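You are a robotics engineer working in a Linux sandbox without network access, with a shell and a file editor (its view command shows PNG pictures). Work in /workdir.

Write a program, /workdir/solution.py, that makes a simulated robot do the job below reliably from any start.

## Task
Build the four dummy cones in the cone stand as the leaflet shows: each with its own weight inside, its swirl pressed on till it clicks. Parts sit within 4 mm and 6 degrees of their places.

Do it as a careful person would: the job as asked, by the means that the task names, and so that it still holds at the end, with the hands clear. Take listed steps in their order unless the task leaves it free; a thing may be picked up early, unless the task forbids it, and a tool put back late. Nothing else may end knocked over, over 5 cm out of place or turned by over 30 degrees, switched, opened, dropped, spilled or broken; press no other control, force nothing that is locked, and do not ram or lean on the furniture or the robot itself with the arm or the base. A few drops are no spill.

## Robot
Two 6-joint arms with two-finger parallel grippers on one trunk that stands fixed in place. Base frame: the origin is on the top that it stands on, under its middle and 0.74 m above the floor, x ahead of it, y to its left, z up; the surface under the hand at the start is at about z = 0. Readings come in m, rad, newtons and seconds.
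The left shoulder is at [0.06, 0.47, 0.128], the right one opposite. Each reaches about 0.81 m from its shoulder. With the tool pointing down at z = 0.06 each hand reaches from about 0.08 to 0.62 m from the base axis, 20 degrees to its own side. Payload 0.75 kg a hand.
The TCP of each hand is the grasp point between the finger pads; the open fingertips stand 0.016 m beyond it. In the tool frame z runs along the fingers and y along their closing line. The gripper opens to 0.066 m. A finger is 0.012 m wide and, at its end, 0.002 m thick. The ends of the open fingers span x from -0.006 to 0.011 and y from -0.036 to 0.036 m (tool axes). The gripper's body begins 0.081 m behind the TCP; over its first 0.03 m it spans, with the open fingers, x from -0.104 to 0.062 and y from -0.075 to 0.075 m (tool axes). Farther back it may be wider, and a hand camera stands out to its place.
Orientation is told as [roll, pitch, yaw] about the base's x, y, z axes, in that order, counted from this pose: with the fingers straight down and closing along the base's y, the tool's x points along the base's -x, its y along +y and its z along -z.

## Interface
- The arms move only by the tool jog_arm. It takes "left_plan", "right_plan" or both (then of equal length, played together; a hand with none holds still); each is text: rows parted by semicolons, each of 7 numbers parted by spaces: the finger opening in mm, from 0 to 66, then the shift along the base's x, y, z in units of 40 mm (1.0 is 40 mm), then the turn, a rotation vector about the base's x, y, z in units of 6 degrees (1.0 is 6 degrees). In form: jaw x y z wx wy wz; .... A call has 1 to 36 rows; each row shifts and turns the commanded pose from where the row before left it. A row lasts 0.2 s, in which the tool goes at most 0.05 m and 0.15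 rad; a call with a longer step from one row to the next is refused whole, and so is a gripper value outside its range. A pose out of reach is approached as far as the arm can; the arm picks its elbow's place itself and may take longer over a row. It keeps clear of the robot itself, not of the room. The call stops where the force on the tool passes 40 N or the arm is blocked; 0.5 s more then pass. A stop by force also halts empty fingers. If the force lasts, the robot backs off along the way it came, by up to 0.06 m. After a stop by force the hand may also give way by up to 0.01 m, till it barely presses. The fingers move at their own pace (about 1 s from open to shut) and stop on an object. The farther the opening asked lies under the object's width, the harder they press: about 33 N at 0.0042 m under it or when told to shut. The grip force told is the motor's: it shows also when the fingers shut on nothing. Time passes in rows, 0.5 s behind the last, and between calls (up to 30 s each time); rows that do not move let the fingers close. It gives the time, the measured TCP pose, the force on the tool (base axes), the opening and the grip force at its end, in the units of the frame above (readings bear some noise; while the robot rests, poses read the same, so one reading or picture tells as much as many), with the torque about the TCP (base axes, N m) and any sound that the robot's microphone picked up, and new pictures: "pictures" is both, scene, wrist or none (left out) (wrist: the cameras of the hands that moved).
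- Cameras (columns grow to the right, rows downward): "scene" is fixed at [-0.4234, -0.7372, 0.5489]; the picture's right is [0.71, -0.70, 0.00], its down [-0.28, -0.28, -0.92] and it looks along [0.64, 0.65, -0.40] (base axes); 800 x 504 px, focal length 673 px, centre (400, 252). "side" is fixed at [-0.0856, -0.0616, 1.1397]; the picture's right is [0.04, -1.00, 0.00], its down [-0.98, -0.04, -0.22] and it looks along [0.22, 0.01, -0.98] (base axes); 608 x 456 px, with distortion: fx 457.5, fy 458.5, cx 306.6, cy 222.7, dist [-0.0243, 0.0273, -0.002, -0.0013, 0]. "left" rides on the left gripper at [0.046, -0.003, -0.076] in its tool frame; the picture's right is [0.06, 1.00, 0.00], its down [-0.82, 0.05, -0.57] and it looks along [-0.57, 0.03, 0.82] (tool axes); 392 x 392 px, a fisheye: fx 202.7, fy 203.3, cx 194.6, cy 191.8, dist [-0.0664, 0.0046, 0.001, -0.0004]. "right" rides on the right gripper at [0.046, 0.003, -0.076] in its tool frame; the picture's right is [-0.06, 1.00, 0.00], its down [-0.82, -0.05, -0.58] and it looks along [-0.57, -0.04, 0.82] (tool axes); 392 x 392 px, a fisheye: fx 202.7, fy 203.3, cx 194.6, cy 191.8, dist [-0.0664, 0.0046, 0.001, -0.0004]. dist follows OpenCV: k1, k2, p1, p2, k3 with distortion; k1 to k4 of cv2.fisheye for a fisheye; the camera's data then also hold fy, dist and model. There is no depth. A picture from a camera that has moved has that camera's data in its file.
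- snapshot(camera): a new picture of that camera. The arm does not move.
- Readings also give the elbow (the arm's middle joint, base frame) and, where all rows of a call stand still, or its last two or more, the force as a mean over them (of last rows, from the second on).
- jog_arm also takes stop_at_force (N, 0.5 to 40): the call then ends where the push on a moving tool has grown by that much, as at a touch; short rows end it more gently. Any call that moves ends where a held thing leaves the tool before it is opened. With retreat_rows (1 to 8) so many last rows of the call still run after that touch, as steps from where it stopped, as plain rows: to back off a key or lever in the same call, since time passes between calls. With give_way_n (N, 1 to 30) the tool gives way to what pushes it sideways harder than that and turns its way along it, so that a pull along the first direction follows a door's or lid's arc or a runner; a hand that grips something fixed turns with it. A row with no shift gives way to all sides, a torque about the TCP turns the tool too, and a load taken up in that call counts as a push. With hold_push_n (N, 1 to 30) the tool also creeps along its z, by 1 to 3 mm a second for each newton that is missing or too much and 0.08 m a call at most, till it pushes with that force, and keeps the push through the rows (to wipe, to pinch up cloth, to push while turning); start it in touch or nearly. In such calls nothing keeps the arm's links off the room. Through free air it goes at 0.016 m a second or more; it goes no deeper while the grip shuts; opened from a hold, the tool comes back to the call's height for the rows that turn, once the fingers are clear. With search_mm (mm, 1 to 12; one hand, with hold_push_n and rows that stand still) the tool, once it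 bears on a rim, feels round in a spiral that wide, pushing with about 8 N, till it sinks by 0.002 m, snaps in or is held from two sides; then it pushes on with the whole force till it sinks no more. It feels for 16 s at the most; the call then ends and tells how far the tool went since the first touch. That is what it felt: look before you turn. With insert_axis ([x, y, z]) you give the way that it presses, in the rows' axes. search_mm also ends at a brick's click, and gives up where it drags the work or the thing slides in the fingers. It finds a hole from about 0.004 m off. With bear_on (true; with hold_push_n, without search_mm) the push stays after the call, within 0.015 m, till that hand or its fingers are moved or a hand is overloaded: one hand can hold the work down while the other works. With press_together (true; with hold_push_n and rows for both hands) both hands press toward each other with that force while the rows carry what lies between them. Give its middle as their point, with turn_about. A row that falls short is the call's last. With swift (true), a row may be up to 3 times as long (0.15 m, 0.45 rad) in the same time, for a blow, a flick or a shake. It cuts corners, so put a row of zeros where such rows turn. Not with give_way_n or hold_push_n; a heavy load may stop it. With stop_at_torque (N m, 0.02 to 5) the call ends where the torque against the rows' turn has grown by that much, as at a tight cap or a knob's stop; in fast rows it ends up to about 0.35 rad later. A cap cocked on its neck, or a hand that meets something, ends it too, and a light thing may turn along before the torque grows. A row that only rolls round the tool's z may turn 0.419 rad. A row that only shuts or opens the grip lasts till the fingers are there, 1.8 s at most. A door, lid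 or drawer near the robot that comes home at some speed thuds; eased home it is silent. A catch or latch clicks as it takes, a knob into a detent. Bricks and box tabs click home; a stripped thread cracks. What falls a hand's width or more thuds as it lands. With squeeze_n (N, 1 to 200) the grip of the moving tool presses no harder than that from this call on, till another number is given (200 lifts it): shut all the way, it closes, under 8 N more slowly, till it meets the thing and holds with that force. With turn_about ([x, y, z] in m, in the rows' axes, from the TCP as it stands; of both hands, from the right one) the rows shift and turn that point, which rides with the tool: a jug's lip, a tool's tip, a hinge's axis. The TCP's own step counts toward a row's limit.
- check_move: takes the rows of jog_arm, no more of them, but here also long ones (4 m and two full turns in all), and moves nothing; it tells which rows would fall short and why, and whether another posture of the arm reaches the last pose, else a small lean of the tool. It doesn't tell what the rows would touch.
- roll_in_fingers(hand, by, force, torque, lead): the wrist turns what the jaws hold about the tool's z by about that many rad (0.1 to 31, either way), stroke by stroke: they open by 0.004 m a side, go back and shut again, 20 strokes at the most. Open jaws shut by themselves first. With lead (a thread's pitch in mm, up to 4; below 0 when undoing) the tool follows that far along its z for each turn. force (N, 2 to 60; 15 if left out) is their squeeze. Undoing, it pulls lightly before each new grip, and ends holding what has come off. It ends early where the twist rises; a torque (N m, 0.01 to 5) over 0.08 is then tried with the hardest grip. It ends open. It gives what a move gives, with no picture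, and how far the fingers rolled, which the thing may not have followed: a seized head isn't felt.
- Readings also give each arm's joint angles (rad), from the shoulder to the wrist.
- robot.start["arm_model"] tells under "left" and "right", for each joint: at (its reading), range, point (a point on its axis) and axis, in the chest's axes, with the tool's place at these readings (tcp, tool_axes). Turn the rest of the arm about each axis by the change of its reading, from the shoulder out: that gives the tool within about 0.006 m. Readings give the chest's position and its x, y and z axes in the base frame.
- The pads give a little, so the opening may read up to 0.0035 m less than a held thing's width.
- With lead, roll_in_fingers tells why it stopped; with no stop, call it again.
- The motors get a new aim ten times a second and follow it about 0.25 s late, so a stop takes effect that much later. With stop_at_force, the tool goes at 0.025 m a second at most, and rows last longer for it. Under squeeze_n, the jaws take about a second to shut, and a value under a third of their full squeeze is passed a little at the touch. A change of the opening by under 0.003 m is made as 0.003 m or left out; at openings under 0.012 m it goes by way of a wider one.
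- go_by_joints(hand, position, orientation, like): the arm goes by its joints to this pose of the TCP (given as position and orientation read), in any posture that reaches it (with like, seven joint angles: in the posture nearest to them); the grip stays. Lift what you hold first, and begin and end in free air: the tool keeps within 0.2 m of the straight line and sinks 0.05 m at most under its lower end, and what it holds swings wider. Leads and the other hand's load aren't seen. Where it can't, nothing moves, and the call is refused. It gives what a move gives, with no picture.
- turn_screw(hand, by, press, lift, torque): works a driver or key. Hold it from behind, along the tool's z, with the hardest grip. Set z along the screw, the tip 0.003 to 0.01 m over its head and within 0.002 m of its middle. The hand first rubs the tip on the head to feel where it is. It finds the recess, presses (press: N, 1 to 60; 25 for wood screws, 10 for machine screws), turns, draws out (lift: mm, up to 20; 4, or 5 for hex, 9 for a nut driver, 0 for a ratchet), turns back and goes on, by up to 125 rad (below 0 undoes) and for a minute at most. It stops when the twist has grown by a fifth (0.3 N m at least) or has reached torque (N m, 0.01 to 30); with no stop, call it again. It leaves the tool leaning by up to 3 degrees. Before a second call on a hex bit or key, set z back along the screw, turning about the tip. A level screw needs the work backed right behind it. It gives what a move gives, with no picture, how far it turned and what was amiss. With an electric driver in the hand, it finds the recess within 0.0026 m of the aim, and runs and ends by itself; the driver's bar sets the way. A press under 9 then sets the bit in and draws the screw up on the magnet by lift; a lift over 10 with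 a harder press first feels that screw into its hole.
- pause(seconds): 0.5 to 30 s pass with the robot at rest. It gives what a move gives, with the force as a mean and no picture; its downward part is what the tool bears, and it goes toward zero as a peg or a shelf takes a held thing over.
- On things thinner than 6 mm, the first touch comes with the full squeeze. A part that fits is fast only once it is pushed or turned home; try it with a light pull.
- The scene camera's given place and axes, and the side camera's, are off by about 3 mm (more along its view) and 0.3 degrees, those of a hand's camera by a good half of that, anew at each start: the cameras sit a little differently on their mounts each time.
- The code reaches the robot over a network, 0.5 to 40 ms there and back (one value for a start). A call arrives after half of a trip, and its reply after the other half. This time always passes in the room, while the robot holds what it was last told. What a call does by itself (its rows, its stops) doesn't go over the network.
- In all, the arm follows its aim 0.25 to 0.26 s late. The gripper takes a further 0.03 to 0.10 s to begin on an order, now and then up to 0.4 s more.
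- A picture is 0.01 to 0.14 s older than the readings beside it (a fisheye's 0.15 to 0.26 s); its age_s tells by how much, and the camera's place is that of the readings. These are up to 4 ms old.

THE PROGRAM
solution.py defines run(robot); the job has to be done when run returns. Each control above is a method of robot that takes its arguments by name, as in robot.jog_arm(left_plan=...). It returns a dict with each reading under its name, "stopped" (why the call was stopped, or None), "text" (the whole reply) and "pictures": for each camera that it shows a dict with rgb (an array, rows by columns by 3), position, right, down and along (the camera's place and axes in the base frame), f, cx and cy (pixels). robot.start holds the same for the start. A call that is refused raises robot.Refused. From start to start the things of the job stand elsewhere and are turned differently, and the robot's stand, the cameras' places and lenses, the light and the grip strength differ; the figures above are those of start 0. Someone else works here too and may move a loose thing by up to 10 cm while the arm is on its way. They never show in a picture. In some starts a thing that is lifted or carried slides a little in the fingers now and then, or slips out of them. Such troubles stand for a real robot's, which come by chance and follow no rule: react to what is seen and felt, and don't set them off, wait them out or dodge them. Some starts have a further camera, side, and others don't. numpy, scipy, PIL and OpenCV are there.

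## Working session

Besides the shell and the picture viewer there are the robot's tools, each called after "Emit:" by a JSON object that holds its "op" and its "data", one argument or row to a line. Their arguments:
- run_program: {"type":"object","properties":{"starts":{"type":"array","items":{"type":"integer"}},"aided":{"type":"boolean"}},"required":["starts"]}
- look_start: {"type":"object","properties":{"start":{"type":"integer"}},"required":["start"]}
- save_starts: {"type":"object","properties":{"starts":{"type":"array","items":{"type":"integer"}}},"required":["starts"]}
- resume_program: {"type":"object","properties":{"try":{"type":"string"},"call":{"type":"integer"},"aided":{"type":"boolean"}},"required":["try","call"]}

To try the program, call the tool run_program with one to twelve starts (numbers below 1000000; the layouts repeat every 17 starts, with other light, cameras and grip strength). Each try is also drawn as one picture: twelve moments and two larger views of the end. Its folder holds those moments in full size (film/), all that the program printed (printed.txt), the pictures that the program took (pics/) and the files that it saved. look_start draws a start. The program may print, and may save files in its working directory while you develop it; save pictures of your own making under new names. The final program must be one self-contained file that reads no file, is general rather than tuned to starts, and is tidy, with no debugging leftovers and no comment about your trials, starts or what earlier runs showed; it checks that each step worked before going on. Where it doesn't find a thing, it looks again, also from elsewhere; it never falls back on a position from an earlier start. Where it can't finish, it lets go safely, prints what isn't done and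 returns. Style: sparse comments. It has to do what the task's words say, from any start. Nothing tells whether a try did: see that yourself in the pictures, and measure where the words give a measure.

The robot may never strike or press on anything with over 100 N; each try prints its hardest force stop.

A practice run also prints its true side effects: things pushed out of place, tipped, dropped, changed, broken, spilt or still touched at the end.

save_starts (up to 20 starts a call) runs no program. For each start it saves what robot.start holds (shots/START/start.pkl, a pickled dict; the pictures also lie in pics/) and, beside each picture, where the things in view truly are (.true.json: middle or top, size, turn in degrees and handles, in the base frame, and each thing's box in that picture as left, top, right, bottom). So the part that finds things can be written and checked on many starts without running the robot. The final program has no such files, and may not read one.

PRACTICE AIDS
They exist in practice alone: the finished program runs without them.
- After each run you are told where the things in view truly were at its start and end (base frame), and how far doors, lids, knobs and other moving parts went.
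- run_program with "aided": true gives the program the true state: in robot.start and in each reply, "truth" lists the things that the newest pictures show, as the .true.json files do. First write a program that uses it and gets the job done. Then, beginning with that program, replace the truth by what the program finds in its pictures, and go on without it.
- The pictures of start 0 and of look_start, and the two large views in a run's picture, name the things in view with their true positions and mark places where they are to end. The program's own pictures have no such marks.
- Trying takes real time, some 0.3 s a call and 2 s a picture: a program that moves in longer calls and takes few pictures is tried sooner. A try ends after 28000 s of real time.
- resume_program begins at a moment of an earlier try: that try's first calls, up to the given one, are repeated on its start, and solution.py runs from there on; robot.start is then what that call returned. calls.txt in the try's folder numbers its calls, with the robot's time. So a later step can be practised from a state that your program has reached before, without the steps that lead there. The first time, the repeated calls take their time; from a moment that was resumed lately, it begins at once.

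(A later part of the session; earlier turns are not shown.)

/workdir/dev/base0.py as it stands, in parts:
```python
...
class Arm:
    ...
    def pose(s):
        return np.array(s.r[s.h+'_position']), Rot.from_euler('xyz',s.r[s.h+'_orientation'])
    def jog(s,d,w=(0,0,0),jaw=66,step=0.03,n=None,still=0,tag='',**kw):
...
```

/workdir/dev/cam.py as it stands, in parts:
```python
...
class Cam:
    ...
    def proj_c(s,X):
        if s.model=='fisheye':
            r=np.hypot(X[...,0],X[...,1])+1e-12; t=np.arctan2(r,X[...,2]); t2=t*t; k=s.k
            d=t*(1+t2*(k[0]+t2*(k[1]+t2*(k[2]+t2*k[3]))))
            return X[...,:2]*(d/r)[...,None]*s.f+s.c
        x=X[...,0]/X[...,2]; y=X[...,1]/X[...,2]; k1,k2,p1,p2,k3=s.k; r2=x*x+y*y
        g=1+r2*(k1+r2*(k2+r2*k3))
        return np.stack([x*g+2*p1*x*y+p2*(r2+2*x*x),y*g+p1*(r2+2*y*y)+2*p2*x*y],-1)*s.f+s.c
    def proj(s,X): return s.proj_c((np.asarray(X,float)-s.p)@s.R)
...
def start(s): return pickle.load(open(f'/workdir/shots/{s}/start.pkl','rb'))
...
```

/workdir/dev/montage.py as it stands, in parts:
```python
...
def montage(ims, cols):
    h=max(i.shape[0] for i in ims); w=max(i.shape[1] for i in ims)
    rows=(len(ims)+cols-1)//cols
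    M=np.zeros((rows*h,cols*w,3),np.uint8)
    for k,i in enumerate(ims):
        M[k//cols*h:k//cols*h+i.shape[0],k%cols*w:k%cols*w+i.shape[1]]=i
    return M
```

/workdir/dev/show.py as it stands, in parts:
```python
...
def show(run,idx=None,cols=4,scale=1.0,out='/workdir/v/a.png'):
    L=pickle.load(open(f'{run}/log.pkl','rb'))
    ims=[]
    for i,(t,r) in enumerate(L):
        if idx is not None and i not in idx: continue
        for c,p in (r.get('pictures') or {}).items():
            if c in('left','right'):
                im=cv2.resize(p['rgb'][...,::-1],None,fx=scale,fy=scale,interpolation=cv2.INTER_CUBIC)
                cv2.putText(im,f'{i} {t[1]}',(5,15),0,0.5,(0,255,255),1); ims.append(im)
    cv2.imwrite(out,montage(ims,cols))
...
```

View /workdir/v/a.png

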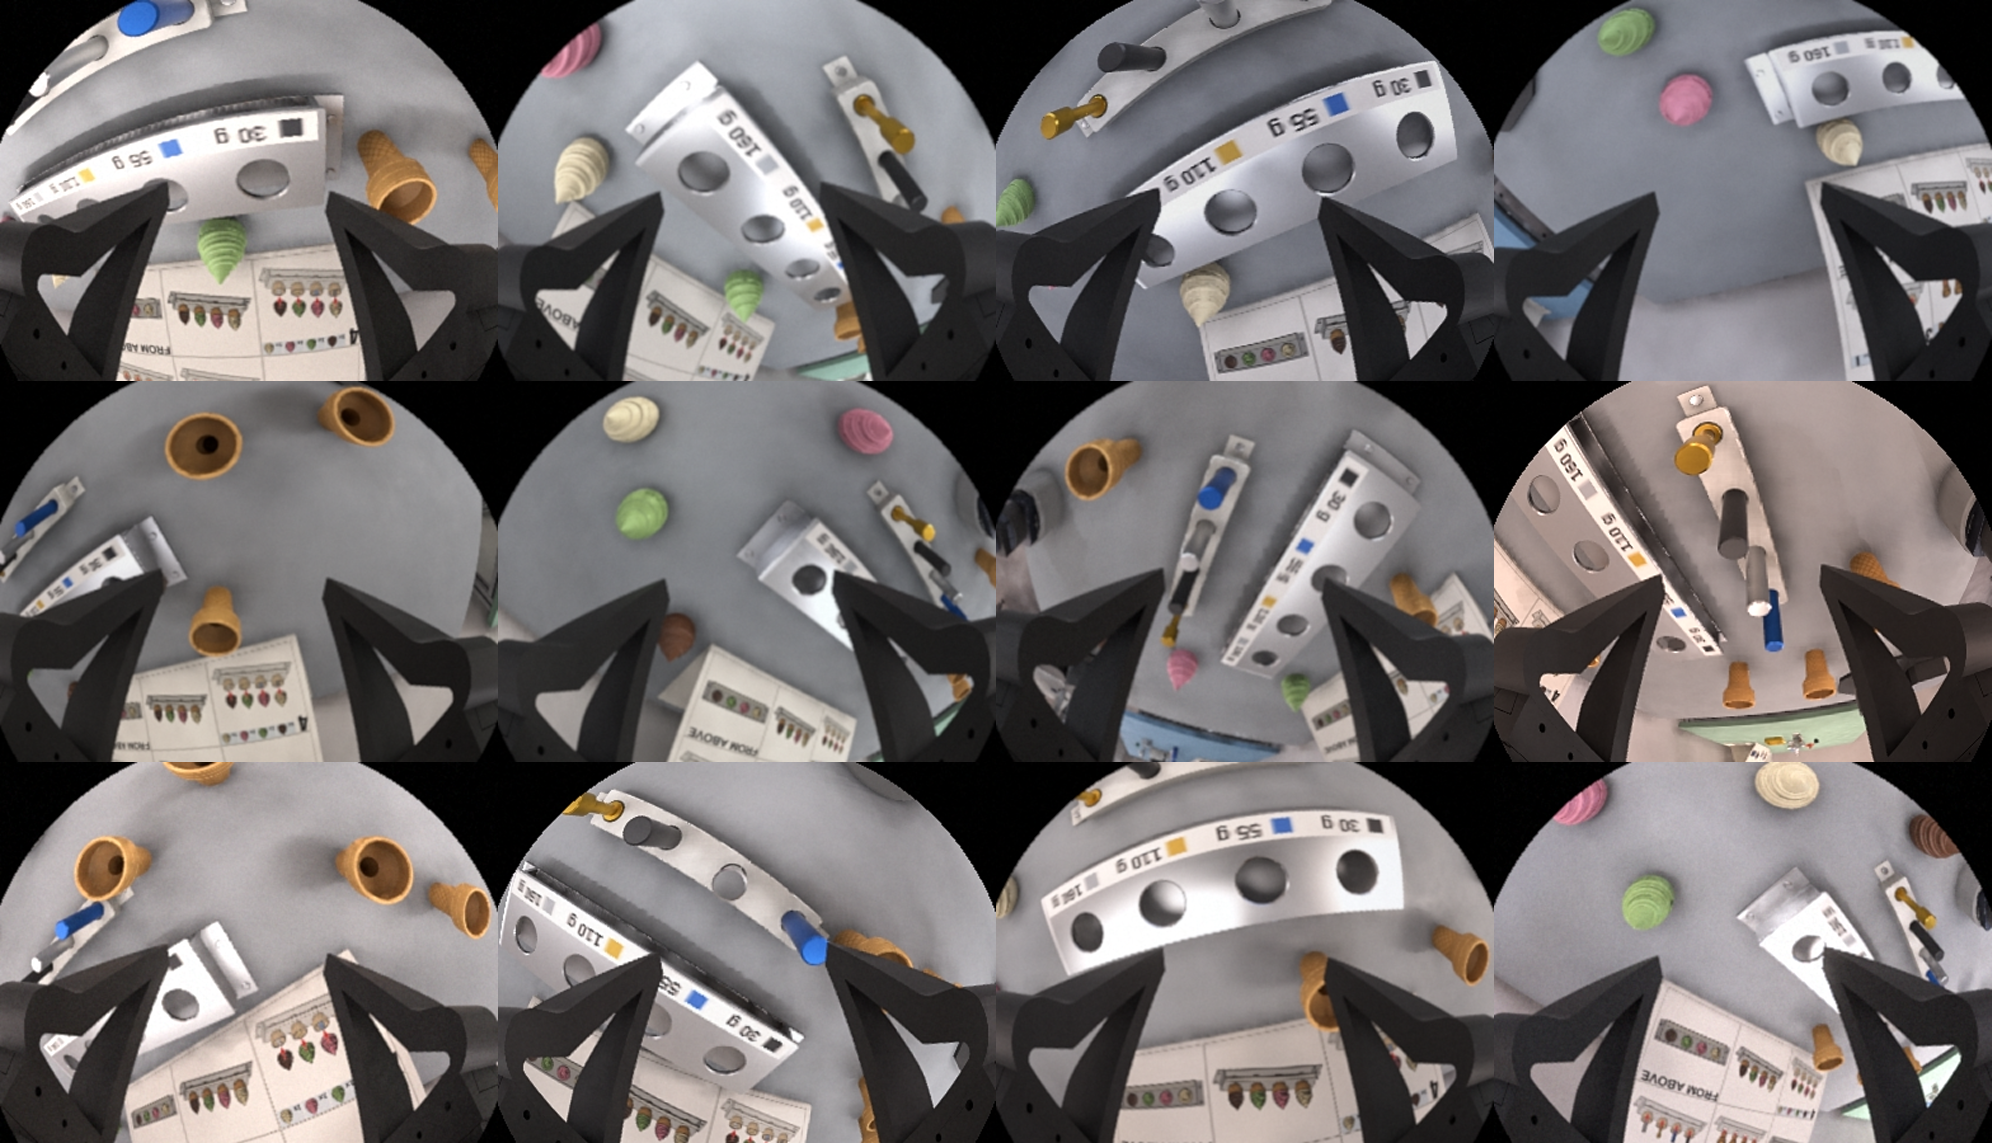

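```bash
cd /workdir; cat > dev/trk.py <<'E'
import sys; sys.path.insert(0,'/workdir/dev')
from cam import *; from montage import *
from scipy.spatial.transform import Rotation as Rot
G=dict(hs=.043,hx=.135,hr=.0205,sx0=.080,sx1=.170,sy=.165,lx1=.104,lx0=.082,qx=.093,qy=.144,qs=.007,qp=.08,
       rz=.022,rx=.018,ry=.108,wr=.009,wz=.084,
       c0=.0168,c1=.0188,cz1=.046,c2=.0265,cz2=.058,c3=.027,cz3=.075,ci=.0235,czi=.076,
       s0=.027,sz0=.008,s1=.027,sz1=.022,s2=.0235,s3=.0165,sz4=.07)
def profiles(G):
    return dict(cone=np.array([[G['c0'],0.001],[G['c1'],G['cz1']],[G['c2'],G['cz2']],[G['c3'],G['cz3']]]),
      swirl=np.array([[.0215,0],[.0225,G['sz0']-1e-4],[G['s0'],G['sz0']],[G['s1'],G['sz1']],[G['s2'],.034],[G['s3'],.047],[.001,G['sz4']]]),
      weight=np.array([[G['wr'],.024],[G['wr'],G['wz']]]),brass=np.array([[G['wr'],.068],[G['wr'],G['wz']]]))
def hits(prof,C,D,tmax,grow):
    r0,z0=prof[:-1,0,None]+grow,prof[:-1,1,None]; r1,z1=prof[1:,0,None]+grow,prof[1:,1,None]
    dz=np.where(np.abs(D[:,2])<1e-9,1e-9,D[:,2]); ta=(z0-C[2])/dz; tb=(z1-C[2])/dz
    lo=np.maximum(np.minimum(ta,tb),0); hi=np.minimum(np.maximum(ta,tb),tmax)
    k=(r1-r0)/(z1-z0); a=r0+k*(C[2]-z0); b=k*dz
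    A=D[:,0]**2+D[:,1]**2-b*b; B=D[:,0]*C[0]+D[:,1]*C[1]-a*b; Cc=C[0]**2+C[1]**2-a*a
    tm=np.clip(-B/np.where(A>1e-12,A,1e-12),lo,hi); f=lambda t:(A*t+2*B)*t+Cc
    return ((lo<hi)&(np.minimum(np.minimum(f(lo),f(hi)),f(tm))<0)).any(0)
def circ(c,r,n):
    a=(np.arange(n)+.5)*2*np.pi/n; u=np.stack([np.cos(a),np.sin(a),0*a],1)
    return np.array(c)+r*u,np.stack([-u[:,1],u[:,0],0*a],1)
def line(a,b,n,m=0.):
    a=np.array(a,float);b=np.array(b,float);t=m+(1-2*m)*(np.arange(n)+.5)/n
    return a+t[:,None]*(b-a),np.tile((b-a)/np.linalg.norm(b-a),(n,1))
def rect(x0,x1,y0,y1,z,nx,ny,m=0.):
    c=[(x0,y0,z),(x1,y0,z),(x1,y1,z),(x0,y1,z)]
    return cat([line(c[i],c[(i+1)%4],(nx,ny)[i%2],m) for i in range(4)])
def cat(l): return np.vstack([a for a,b in l]),np.vstack([b for a,b in l])
def outline(prof,C,n):
    l=[circ((0,0,z),r,max(4,int(n*round(r,2)/.027))) if 0 else circ((0,0,z),r,n) for r,z in prof]
    d=np.hypot(C[0],C[1]); az=np.arctan2(C[1],C[0]); ok=[np.full(n,r>.003) for r,z in prof]
    for (r0,z0),(r1,z1) in zip(prof[:-1],prof[1:]):
        c=(r0+(r1-r0)/(z1-z0)*(C[2]-z0))/d
        for sg in(1,-1):
            a=az+sg*np.arccos(np.clip(c,-1,1)); u=np.array([np.cos(a),np.sin(a),0])
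            P,T=line(u*r0+[0,0,z0],u*r1+[0,0,z1],4); l.append((P,T*sg)); ok.append(np.full(4,abs(c)<.98 and z1-z0>.005))
    P,T=cat(l)
    return P,T,np.concatenate(ok)&~hits(prof,C,P-C,9,-1e-4)
def model(G,F,things,C):
    pr=profiles(G); out=[]; z=G['hs']
    def add(name,PT,o=F,ok=None,own=-1): out.append((name,PT[0]+o,PT[1],np.ones(len(PT[0]),bool) if ok is None else ok,own))
    add('top',rect(G['sx0'],G['sx1'],-G['sy'],G['sy'],z,8,30))
    add('lab',line((G['lx1'],-.155,z),(G['lx1'],.155,z),20))
    for k in range(4):
        add('hole',circ((G['hx'],.12-.08*k,z),G['hr'],20)); y=G['qy']-k*G['qp']; q=G['qs']
        add('sq%d'%k,rect(G['qx']-q,G['qx']+q,y-q,y+q,z,3,3,.15))
    add('rack',rect(-G['rx'],G['rx'],-G['ry'],G['ry'],G['rz'],3,20,.05))
    bodies=[(pr[k],np.array(o)) for k,o in things]
    for i,(k,o) in enumerate(things):
        P,T,ok=outline(pr[k],C-o,28 if k in('cone','swirl') else 12); add(k,(P,T),o,ok,i)
        if k=='cone': add('inner',circ((0,0,G['czi']),G['ci'],24),o,None,i)
    N=np.concatenate([[n]*len(P) for n,P,T,ok,own in out]); own=np.concatenate([[o[4]]*len(o[1]) for o in out])
    P,T,ok=[np.concatenate([o[j] for o in out]) for j in(1,2,3)]
    for i,(p,o) in enumerate(bodies): ok&=(own==i)|~hits(p,C-o,P-C,1,.003)
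    t=(z-C[2])/(P[:,2]-C[2]); Q=C+t[:,None]*(P-C)-F
    ok&=~((t<.98)&(Q[:,0]>.075)&(Q[:,0]<.175)&(abs(Q[:,1])<.17))
    return N,P,T,ok
def opp(rgb):
    f=rgb.astype(np.float32); f=f*(f[60:150,100:300].reshape(-1,3).mean()/np.median(f[40:150,80:310].reshape(-1,3),0)).astype(np.float32)
    return np.stack([f.mean(2),(f[...,0]-f[...,1])*1.5,((f[...,0]+f[...,1])/2-f[...,2])*1.5],-1)
def remap(im,u): 
    u=u.astype(np.float32); return cv2.remap(im,u[...,0],u[...,1],cv2.INTER_LINEAR)
def normals(c,P,T):
    u=c.proj(P); t=c.proj(P+1e-4*T)-u; t/=np.linalg.norm(t,axis=1)[:,None]+1e-15
    return u,np.stack([-t[:,1],t[:,0]],1)
def measure(im,mask,u,n,R):
    s=np.arange(-R-1,R+1.01,.5); U=u[:,None]+s[None,:,None]*n[:,None]; t=np.stack([n[:,1],-n[:,0]],1)[:,None]
    pr=(remap(im,U)+remap(im,U+t*.7)+remap(im,U-t*.7))/3
    g=np.linalg.norm(pr[:,2:]-pr[:,:-2],axis=2); s=s[1:-1]
    pk=(g[:,1:-1]>=g[:,:-2])&(g[:,1:-1]>g[:,2:]); sc=pk*np.sqrt(g[:,1:-1])*np.exp(-.5*(s[1:-1]/R)**2)
    j=sc.argmax(1)+1; i=np.arange(len(u)); a,b,cc=g[i,j-1],g[i,j],g[i,j+1]
    d=s[j]+.25*(a-cc)/np.minimum(a-2*b+cc,-1e-6)
    ok=(sc.max(1)>0)&(b>5)&(remap(mask,U).min(1)>.9)
    return np.where(ok,d,0),ok*np.minimum(b/20,1)
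def jac(c,P,n):
    u=c.proj(P); g=np.stack([((c.proj(P+e*1e-5)-u)*n).sum(1)/1e-5 for e in np.eye(3)],1)
    return g,np.hstack([-g,-np.cross(P-c.p,g)])
def track(c,im,mask,G,F,things,coarse=True,Rs=(5,4,3,2,2,1.5)):
    p0,R0=c.p.copy(),c.R.copy()
    if coarse:
        N,P,T,ok=model(G,F,things,c.p); P,T=P[ok],T[ok]; u,n=normals(c,P,T)
        k=np.linalg.norm(u-196,axis=1)<215; P,n,u=P[k],n[k],u[k]
        b=cv2.GaussianBlur(im,(0,0),1.2); gx=cv2.Sobel(b,-1,1,0)/8; gy=cv2.Sobel(b,-1,0,1)/8
        M=[]
        for a in np.arange(8)*np.pi/8:
            m=np.linalg.norm(gx*np.cos(a)+gy*np.sin(a),axis=2)-1.5*np.linalg.norm(-gx*np.sin(a)+gy*np.cos(a),axis=2)
            M.append(cv2.GaussianBlur((np.clip(m/12,0,1)*mask).astype(np.float32),(0,0),1.5))
        M=np.array(M); o=np.round(np.arctan2(n[:,1],n[:,0])/np.pi*8).astype(int)%8
        g=np.radians(np.arange(-9,9.1,.9)); W=np.stack(np.meshgrid(g,g,g[::2]),-1).reshape(-1,3)
        piv=np.array([0,0,.09]); Xc=(P-c.p)@c.R-piv; RR=Rot.from_rotvec(W).as_matrix()
        U=np.clip(np.round(c.proj_c(Xc@RR+piv)),0,391).astype(int)
        sc=M[o,U[...,1],U[...,0]].sum(1); j=sc.argmax()
        c.p=c.p+c.R@piv; c.R=c.R@RR[j]; c.p=c.p-c.R@piv
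    for R in Rs:
        N,P,T,ok=model(G,F,things,c.p); u,n=normals(c,P,T); d,w=measure(im,mask,u,n,R); w=w*ok
        g,J=jac(c,P,n); x=np.zeros(6); x0=np.r_[c.p-p0,Rot.from_matrix(c.R@R0.T).as_rotvec()]; Pi=np.diag([1/.02**2]*3+[1/.1**2]*3)
        for it in range(5):
            ww=w/(1+((d-J@x)/(R/4))**2)**(1 if it<2 else 2); H=J.T@(J*ww[:,None])
            x=np.linalg.solve(H+Pi*R*R,J.T@(ww*d)-Pi@x0*R*R)
        c.p=c.p+x[:3]; c.R=Rot.from_rotvec(x[3:]).as_matrix()@c.R
    vis=ok&(remap(mask,u[None])[0]>.9)
    return dict(N=N,u=u,n=n,r=d-J@x,w=ww,J=J,g=g,H=H,vis=vis,P=P,frac=((abs(d-J@x)<.7)&(w>0)).sum()/max(vis.sum(),1))
def load(run):
    L=pickle.load(open(f'{run}/log.pkl','rb')); T={}
    for t,r in L:
        for x in r['truth']: T[tuple(x['centre'])]=x['name']
    W=sorted([k for k in T if 'weight' in T[k]],key=lambda k:k[1]); F=np.mean(W,0)*[1,1,0]
    things=[('brass' if k==W[0] else n.split()[1],np.array(k)*[1,1,0]) for k,n in T.items() if n!='leaflet']
    return L,F,things
def fmask(ims):
    m=(np.percentile([i.mean(2) for i in ims],75,axis=0)>85).astype(np.uint8); m[300:]=0
    return cv2.erode(m,np.ones((5,5))).astype(np.float32)
def draw(rgb,res,k=1.27):
    im=cv2.resize(rgb[:300,:,::-1],None,fx=k,fy=k,interpolation=cv2.INTER_CUBIC)
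    for u,w,v in zip(res['u'],res['w'],res['vis']):
        if v: cv2.circle(im,tuple(int(x*16) for x in (u+.5)*k-.5),14,(0,255,0) if w>.2 else (0,0,255),-1,cv2.LINE_AA,4)
    return im
E
cat > dev/cal1.py <<'E'
from trk import *
import time
D=[];ims=[];t0=time.time()
for s in (4,5,6,14,15,16):
    L,F,things=load(f'/workdir/runs/005_start{s}')
    for h in('left','right'):
        idx=[i for i,(t,r) in enumerate(L) if h in (r.get('pictures') or {})]
        mask=fmask([L[i][1]['pictures'][h]['rgb'] for i in idx])
        for i in idx:
            if i<5: continue
            r=L[i][1]; c=Cam(r['pictures'][h]); p0,R0=c.p.copy(),c.R.copy(); im=opp(c.rgb)
            res=track(c,im,mask,G,F,things)
            prev=[x for t,x in L[:i] if h+'_position' in x][-1]
            D.append(dict(s=s,h=h,i=i,c=c,p0=p0,R0=R0,mask=mask,F=F,things=things,frac=res['frac'],r={k:v for k,v in r.items() if k not in('pictures','truth')},qprev=prev[h+'_joint angles'],am=L[0][1]['arm_model'][h]))
            if i in(10,33): ims.append(draw(c.rgb,res))
        print(s,h,[round(d['frac'],2) for d in D if d['s']==s and d['h']==h].__repr__().replace('np.float64','').replace('(','').replace(')',''))
print(time.time()-t0)
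pickle.dump(D,open('/workdir/dev/D.pkl','wb'))
cv2.imwrite('/workdir/v/a.png',montage(ims[:8],4))
E
cd dev; python3 cal1.py
```

```text
4 left [0.71, 0.59, 0.68, 0.59, 0.64, 0.65, 0.67, 0.73, 0.64, 0.62, 0.64, 0.69, 0.76, 0.67, 0.65, 0.77, 0.77, 0.73, 0.73, 0.64, 0.66, 0.75]
4 right [0.76, 0.6, 0.61, 0.67, 0.7, 0.59, 0.72, 0.71, 0.7, 0.58, 0.74, 0.72, 0.7, 0.68, 0.68, 0.62, 0.72, 0.68, 0.8, 0.67, 0.66, 0.7]
5 left [0.68, 0.72, 0.61, 0.56, 0.61, 0.68, 0.69, 0.65, 0.7, 0.68, 0.71, 0.64, 0.64, 0.7, 0.72, 0.7, 0.64, 0.71, 0.77, 0.74, 0.75, 0.75]
5 right [0.69, 0.54, 0.58, 0.68, 0.63, 0.64, 0.6, 0.65, 0.68, 0.68, 0.6, 0.47, 0.64, 0.61, 0.7, 0.64, 0.65, 0.57, 0.64, 0.68, 0.73, 0.69]
6 left [0.66, 0.73, 0.6, 0.67, 0.75, 0.66, 0.67, 0.7, 0.78, 0.61, 0.74, 0.67, 0.64, 0.6, 0.63, 0.73, 0.66, 0.66, 0.73, 0.61, 0.69, 0.66]
6 right [0.64, 0.6, 0.6, 0.59, 0.8, 0.66, 0.67, 0.65, 0.56, 0.56, 0.7, 0.62, 0.66, 0.6, 0.75, 0.64, 0.62, 0.67, 0.65, 0.65, 0.67, 0.59]
14 left [0.4, 0.67, 0.68, 0.67, 0.64, 0.69, 0.66, 0.64, 0.62, 0.63, 0.64, 0.63, 0.65, 0.69, 0.65, 0.69, 0.61, 0.61, 0.6, 0.67, 0.58, 0.58]
14 right [0.73, 0.72, 0.76, 0.69, 0.67, 0.62, 0.61, 0.74, 0.76, 0.63, 0.68, 0.62, 0.62, 0.7, 0.82, 0.71, 0.77, 0.64, 0.74, 0.7, 0.77, 0.69]
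15 left [0.65, 0.72, 0.66, 0.69, 0.65, 0.62, 0.65, 0.73, 0.71, 0.7, 0.59, 0.67, 0.74, 0.71, 0.71, 0.73, 0.71, 0.69, 0.76, 0.65, 0.55, 0.71]
15 right [0.69, 0.69, 0.71, 0.67, 0.63, 0.66, 0.66, 0.59, 0.72, 0.81, 0.66, 0.74, 0.74, 0.71, 0.68, 0.72, 0.62, 0.76, 0.73, 0.71, 0.68, 0.8]
16 left [0.7, 0.62, 0.71, 0.69, 0.55, 0.65, 0.59, 0.71, 0.77, 0.69, 0.69, 0.67, 0.76, 0.82, 0.63, 0.63, 0.75, 0.71, 0.73, 0.59, 0.74, 0.56]
16 right [0.73, 0.7, 0.67, 0.69, 0.65, 0.7, 0.66, 0.59, 0.59, 0.69, 0.66, 0.7, 0.63, 0.74, 0.67, 0.59, 0.73, 0.71, 0.66, 0.72, 0.71, 0.74]
115.48694896697998
```

View /workdir/v/a.png

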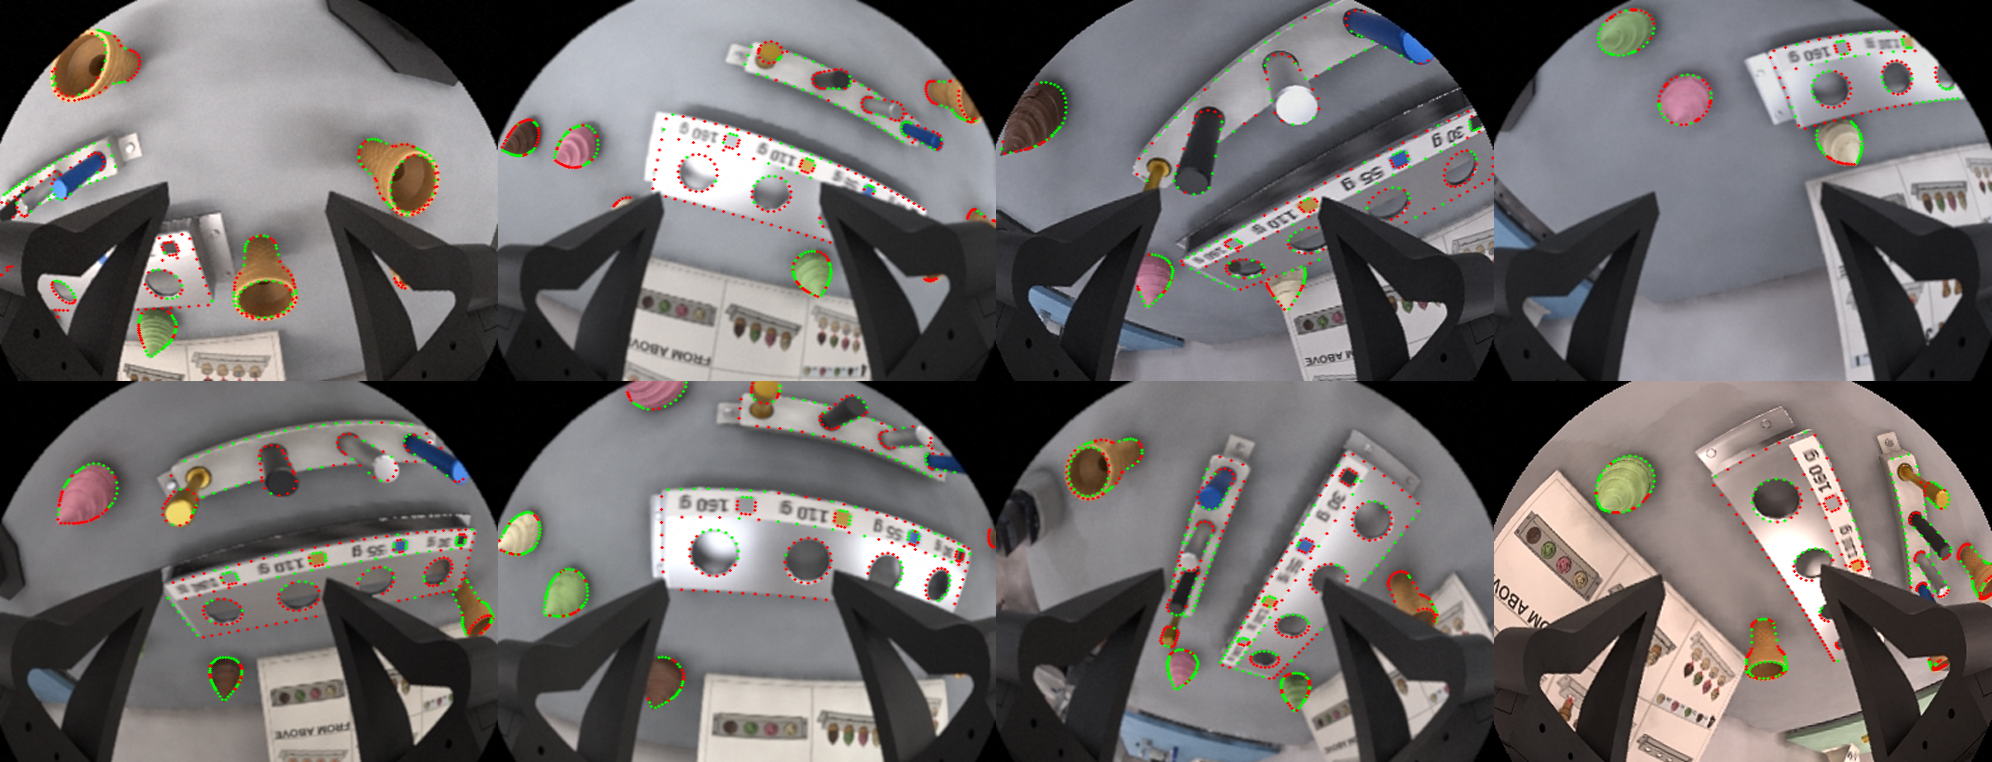

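```bash
cd /workdir/dev; cat > cal2.py <<'E'
from trk import *
D=pickle.load(open('D.pkl','rb'))
keys=[k for k in G if k not in('lx0','cz1','sz1','qp')]
for d in D: d['im']=opp(d['c'].rgb)
for it in range(5):
    A=np.eye(len(keys))*1e4; b=np.zeros(len(keys)); fr=[]
    AI={}
    for d in D[it%2::2] if it<4 else D:
        c=d['c']; res=track(c,d['im'],d['mask'],G,d['F'],d['things'],False,(3,3) if it<3 else (3,2.5)); fr.append(res['frac']); d['frac']=res['frac']; d['H']=res['H']
        P=model(G,d['F'],d['things'],c.p)[1]
        K=np.stack([((model({**G,k:G[k]+1e-5},d['F'],d['things'],c.p)[1]-P)*res['g']).sum(1)/1e-5 for k in keys],1)
        w=res['w'];J=res['J']; Hi=np.linalg.inv(res['H']+np.eye(6))
        K=K-J@Hi@(J.T@(K*w[:,None]))
        A+=K.T@(K*w[:,None]); b+=K.T@(w*res['r'])
        K=np.c_[res['n'],(res['n']*(res['u']-c.c)).sum(1)/100]; K=K-J@Hi@(J.T@(K*w[:,None]))
        a=AI.setdefault((d['s'],d['h']),[0,0]); a[0]+=K.T@(K*w[:,None]); a[1]+=K.T@(w*res['r'])
    x=np.linalg.solve(A,b)*1.5
    for k,v in zip(keys,x): G[k]+=v
    print(np.mean(fr))
print({k:round(float(v)*1000,1) for k,v in G.items()})
for k,a in AI.items(): print(k,np.linalg.solve(*a).round(2))
for d in D: del d['im']
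pickle.dump((D,G),open('D2.pkl','wb'))
E
time python3 cal2.py; cat > an.py <<'E'
from trk import *
np.set_printoptions(suppress=True,linewidth=200,precision=2)
D,G=pickle.load(open('D2.pkl','rb'))
for s in (4,5,6,14,15,16):
  for h in('left','right'):
    E=[]
    for d in D:
        if d['s']!=s or d['h']!=h: continue
        p=np.array(d['r'][h+'_position']); R=Rot.from_euler('xyz',d['r'][h+'_orientation']).as_matrix()
        dR=d['c'].R@d['R0'].T; w=Rot.from_matrix(dR).as_rotvec(); dp=d['c'].p+dR@(p-d['p0'])-p
        az=np.arctan2(p[1]-(.47 if h=='left' else -.47),p[0]-.06); A=Rot.from_euler('z',az).as_matrix()
        E.append(np.r_[dp@A*1000,np.degrees(w@A),np.degrees(w@R)])
    print(s,h,np.median(E,0),np.std(E,0))
E
python3 an.py
```

```text
0.6562498707637008
0.7879978274631227
0.8077751711325203
0.8142761559048032
0.8174067061394994
{'hs': 40.5, 'hx': 134.5, 'hr': 19.4, 'sx0': 79.1, 'sx1': 169.1, 'sy': 166.0, 'lx1': 103.4, 'lx0': 82.0, 'qx': 92.2, 'qy': 142.9, 'qs': 6.7, 'qp': 80.0, 'rz': 18.7, 'rx': 18.2, 'ry': 107.9, 'wr': 8.6, 'wz': 82.8, 'c0': 16.1, 'c1': 19.8, 'cz1': 46.0, 'c2': 26.8, 'cz2': 53.8, 'c3': 27.3, 'cz3': 75.0, 'ci': 23.3, 'czi': 75.3, 's0': 26.6, 'sz0': 7.7, 's1': 27.0, 'sz1': 22.0, 's2': 24.3, 's3': 17.4, 'sz4': 70.1}
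(4, 'left') [0.28 0.3  0.08]
(4, 'right') [0.8  0.17 0.01]
(5, 'left') [ 0.52 -0.02 -0.04]
(5, 'right') [0.49 0.25 0.1 ]
(6, 'left') [ 0.11  0.26 -0.02]
(6, 'right') [0.61 0.27 0.05]
(14, 'left') [0.49 0.39 0.05]
(14, 'right') [0.34 0.12 0.09]
(15, 'left') [-0.13  0.19  0.04]
(15, 'right') [0.47 0.2  0.01]
(16, 'left') [0.34 0.19 0.06]
(16, 'right') [0.13 0.12 0.08]
4 left [-0.33  4.45  3.    1.02  1.05  1.42  1.37  0.68  1.38] [0.63 0.78 0.41 0.24 0.25 0.24 0.63 0.63 0.24]
4 right [ 1.61  2.36  2.93 -0.39 -0.29  0.3  -0.18 -0.47  0.34] [1.24 0.64 0.42 0.22 0.12 0.06 0.14 0.19 0.07]
5 left [-0.47 -0.91  0.01 -0.66 -0.57  3.02 -0.33 -0.42  3.16] [0.92 1.11 0.53 0.4  0.22 0.21 0.35 0.37 0.13]
5 right [ 0.49  3.58  0.99  2.46 -1.05 -1.02  2.12 -0.39 -1.3 ] [0.73 1.44 1.42 0.18 0.12 0.32 0.4  1.34 0.43]
6 left [ 5.41 -0.28 -0.11  3.67 -1.86  1.72  2.96 -3.03  1.46] [1.12 2.37 1.54 0.47 0.55 0.67 1.54 2.03 0.68]
6 right [-2.18 -4.1  -2.16  0.24  1.41  0.58 -0.01  1.27  0.58] [1.1  1.05 0.62 0.21 0.21 0.22 0.72 0.25 0.1 ]
14 left [-5.1   4.82  3.16 -2.    2.08  3.02 -1.33  2.12  3.16] [1.1  1.16 1.52 0.4  0.34 0.32 1.42 0.71 0.31]
14 right [ 1.41  7.01  5.54  0.08 -2.33  0.49  1.33 -1.97  0.46] [0.84 1.44 0.83 0.26 0.14 0.27 1.26 0.69 0.08]
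15 left [ 2.81 -6.64  5.34  0.06 -2.61  0.81 -0.79 -2.32  0.86] [1.28 2.65 0.73 0.21 0.16 0.34 1.47 0.54 0.08]
15 right [ 3.76  5.65  0.53  1.52 -1.55 -0.21  1.54 -1.39 -0.4 ] [0.78 1.05 1.32 0.12 0.2  0.24 0.84 0.81 0.3 ]
16 left [ 0.16  0.37 -0.57  0.9   0.14  0.07  0.74  0.05 -0.04] [0.46 0.67 0.79 0.12 0.14 0.14 0.18 0.58 0.16]
16 right [-0.11  2.97  1.08  2.33 -0.92  0.68  2.28  0.24  0.36] [0.72 1.39 1.19 0.21 0.25 0.34 0.44 1.24 0.37]
real	3m35.460s
user	4m51.269s
sys	0m0.804s
```

```bash
cd /workdir/dev; cat > an.py <<'E'
from trk import *
np.set_printoptions(suppress=True,linewidth=220,precision=2)
D,G=pickle.load(open('D2.pkl','rb'))
def fk(am,q):
    R=np.eye(3); t=np.zeros(3); ax=[];pt=[]
    for a,p,dq in zip(np.array(am['axis']),np.array(am['point'])+[0,0,.128],np.array(q)-am['at']):
        if not a.any(): continue
        ax.append(R@a); pt.append(R@p+t); r=Rot.from_rotvec(a*dq).as_matrix(); t=t+R@(p-r@p); R=R@r
    return np.array(ax),np.array(pt),R@(np.array(am['tcp'])+[0,0,.128])+t
for mode in(0,1,2,3):
 allr=[]
 for s in (4,5,6,14,15,16):
  for h in('left','right'):
    rows=[]
    for d in D:
        if d['s']!=s or d['h']!=h or d['frac']<.65: continue
        p=np.array(d['r'][h+'_position']); R=Rot.from_euler('xyz',d['r'][h+'_orientation']).as_matrix(); q=np.array(d['r'][h+'_joint angles'])
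        ax,pt,tcp=fk(d['am'],q)
        e=np.r_[d['c'].p-d['p0'],Rot.from_matrix(d['c'].R@d['R0'].T).as_rotvec()]
        J=np.vstack([np.cross(ax,d['p0']-pt).T,ax.T]); M=np.kron(np.eye(2),R)
        ms=[(pt[2],.6,1),(pt[4],.5,2),((pt[4]+tcp)/2,.7,4)]
        tau=np.array([sum(m*np.cross(x-pt[j],[0,0,-9.8])@ax[j] for x,m,l in ms if l>=j) for j in range(6)])
        K=[J,M]; sg=[.02]*6+[.0015]*3+[.003]*3
        if mode>=1: K.append((J*tau)[:,1:5]); sg+=[.005,.005,.02,.02]
        if mode==2:
            Jt=np.vstack([np.cross(ax,tcp-pt).T,ax.T]); tq=Jt.T@np.r_[d['r'][h+'_wrist_force'],d['r'][h+'_ft_torque']]
            K.append(J*np.sign((q-d['qprev'])[[0,1,3,4,5,6]])); sg+=[.005]*6
        if mode==3: K.append(np.vstack([np.c_[np.eye(3),np.cross(np.eye(3)[:2],d['p0']-pt[0]).T],np.c_[np.zeros((3,3)),np.eye(3)[:,:2]]])); sg+=[.002]*3+[.003]*2
        C=np.linalg.inv(d['H'])*1+np.diag([.0002**2]*3+[.0007**2]*3)
        rows.append((np.hstack(K),e,np.linalg.inv(C),p-d['p0'],tcp-p))
    x=np.linalg.solve(sum(K.T@W@K for K,e,W,_,_ in rows)+np.diag(1/np.array(sg)**2),sum(K.T@W@e for K,e,W,_,_ in rows))
    r=np.array([e-K@x for K,e,W,_,_ in rows]); r[:,:3]+=np.cross(r[:,3:],[a[3] for a in rows]); allr.append(r)
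    if mode in(1,): print(s,h[0],np.degrees(x[:6]),x[6:9]*1000,np.degrees(x[9:12]),x[12:]*1000)
    if mode in(2,3) and s<6: print(x[16:]*1000)
 r=np.vstack(allr); print(mode,r[:,:3].std(0)*1000,np.degrees(r[:,3:].std(0)),np.median(abs(r),0)*1000)
print(np.std([a[4] for a in rows],0)*1000)
E
python3 an.py
```

```text
0 [0.89 0.89 0.63] [0.14 0.21 0.08] [0.51 0.42 0.35 1.46 2.55 0.78]
4 l [ 0.09  0.62 -0.6  -1.15  1.27  1.63] [1.02 0.3  2.19] [ 0.09 -0.06  0.05] [-0.64 -0.44 -4.46  0.41]
4 r [ 0.05  0.21  0.03 -0.16 -0.15 -0.22] [0.02 2.68 3.83] [-0.02 -0.36  0.03] [ 0.08 -0.37 -6.75 -1.04]
5 l [-0.1  -0.08 -0.06  0.61 -0.83  2.87] [-1.58  0.74  1.28] [0.32 0.03 0.07] [ 0.14  1.63 -5.76  1.38]
5 r [-0.45 -1.09  1.07  2.11 -0.59  0.44] [ 1.2   0.43 -1.42] [ 0.3  -0.21 -0.  ] [ 0.87 -2.43  4.24  2.88]
6 l [ 1.82 -0.26  0.84 -3.69 -1.83  3.96] [-1.36 -0.84 -1.88] [0.39 0.1  0.1 ] [  0.6   -4.54 -26.69   0.31]
6 r [-0.54  0.43 -0.73  0.5   1.72 -1.27] [-0.21 -1.77 -3.13] [ 0.   -0.05 -0.  ] [-0.08 -0.44  0.28  5.07]
14 l [-1.05  1.19 -1.8   1.27  2.71  1.87] [-1.1   1.26  1.87] [-0.51 -0.05  0.08] [ -1.98   2.95  -3.09 -10.61]
14 r [ 0.8  -1.36  0.07  0.16 -1.99  0.24] [-0.82  0.72  3.71] [-0.1  -0.23 -0.01] [  1.4    4.38  15.73 -23.52]
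15 l [ 0.68 -1.02  1.4   0.02 -2.45  1.46] [-1.39 -1.29  4.96] [ 0.16 -0.32  0.08] [ 1.11 -2.46  8.91 -3.21]
15 r [-0.18 -1.11  0.68  1.78 -0.98 -0.16] [ 1.82  1.43 -2.96] [-0.15 -0.24  0.02] [ 1.45 -1.68  3.23  5.36]
16 l [ 0.27  0.09 -0.1  -0.85  0.01  0.39] [ 0.1  -0.36  0.76] [ 0.05 -0.04  0.01] [ 0.33  0.51 -7.71 -1.5 ]
16 r [-0.67 -0.69  0.51  2.37 -0.35 -1.41] [-0.22 -0.32 -0.69] [ 0.33 -0.39  0.03] [ 0.83 -1.34  2.97  4.75]
1 [0.79 0.85 0.48] [0.13 0.2  0.08] [0.42 0.44 0.3  1.53 2.13 0.76]
[-0.21  0.05 -0.28 -0.29 -0.3  -0.47]
[0.   0.   0.   0.34 0.01 0.01]
[-0.13 -0.03  0.01 -0.41 -0.3  -0.7 ]
[0.23 0.58 0.11 0.17 0.16 0.17]
2 [0.76 0.84 0.46] [0.13 0.2  0.07] [0.42 0.43 0.28 1.51 2.11 0.76]
[ 2.66 -0.11  0.58 -1.57  2.05]
[ 0.35 -0.15  1.1  -1.37 -2.98]
[-1.04 -0.01 -0.17  1.   -4.77]
[-1.5  -1.72 -1.41  0.72  2.62]
3 [0.42 0.37 0.33] [0.09 0.13 0.06] [0.25 0.22 0.22 0.94 1.4  0.61]
[0.29 0.18 0.36]
```

```bash
cd /workdir/dev; head -c 500 ../runs/005_start4/calls.txt; python3 - <<'E'
from trk import *
import os
ims=[]
for s,h in [(3,'left'),(5,'right'),(14,'right')]:
    L=pickle.load(open(f'/workdir/runs/005_start{s}/log.pkl' if s!=3 else '/workdir/runs/004_start3/log.pkl','rb'))
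    P=[r['pictures'][h]['rgb'] for t,r in L if h in (r.get('pictures') or {})]
    m=np.mean(P,0)/255
    im=cv2.resize((m[120:320,60:330,::-1]**.5*255).astype(np.uint8),None,fx=2.4,fy=2.4,interpolation=cv2.INTER_CUBIC)
    r=L[0][1]; c=Cam(r['pictures'][h]); R=Rot.from_euler('xyz',r[h+'_orientation']).as_matrix()@np.diag([-1,1,-1])
    for x in(-.006,.011):
        for y in(-.033,.033):
            for z in(0.016,0):
                u=(c.proj(R@[x,y,z]+r[h+'_position'])-[60,120]+.5)*2.4
                cv2.circle(im,(int(u[0]),int(u[1])),2,(0,0,255) if z else (0,255,0),-1)
    ims.append(im)
cv2.imwrite('../v/a.png',montage(ims,3))
M=[]
for s in os.listdir('../shots'):
    r=start(s)
    for h in('left','right'):
        c=Cam(r['pictures'][h]); R=Rot.from_euler('xyz',r[h+'_orientation']).as_matrix()@np.diag([-1,1,-1])
        M.append(np.r_[(c.p-r[h+'_position'])@R*1000,c.R[:,2]@R,c.f,c.c,c.rgb.shape[0]])
np.set_printoptions(suppress=True,linewidth=220,precision=2)
print(np.min(M,0),np.max(M,0),sep='\n')
E
```

```text
1 3.6 s jog_arm
2 5.1 s jog_arm
3 5.1 s snapshot
4 5.2 s snapshot
5 9.3 s jog_arm
6 11.3 s jog_arm
7 14.0 s jog_arm
8 16.5 s jog_arm
9 18.7 s jog_arm
10 20.4 s jog_arm
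11 23.8 s jog_arm
12 27.3 s jog_arm
13 30.0 s jog_arm
14 33.2 s jog_arm
15 36.1 s jog_arm
16 38.1 s jog_arm
17 41.0 s jog_arm
18 44.2 s jog_arm
19 46.9 s jog_arm
20 49.2 s jog_arm
21 51.2 s jog_arm
22 53.7 s jog_arm
23 56.7 s jog_arm
24 60.0 s jog_arm
25 62.8 s jog_arm
26 65.9 s jog_arm
27 67.6 s jog_arm
28 71.0 s jog_arm
29 73.3 [ 45.43  -3.83 -75.61  -0.58  -0.04   0.82 202.7  203.3  194.6  191.8  392.  ]
[ 47.73   3.54 -74.61  -0.57   0.04   0.82 202.7  203.3  194.6  191.8  392.  ]
```

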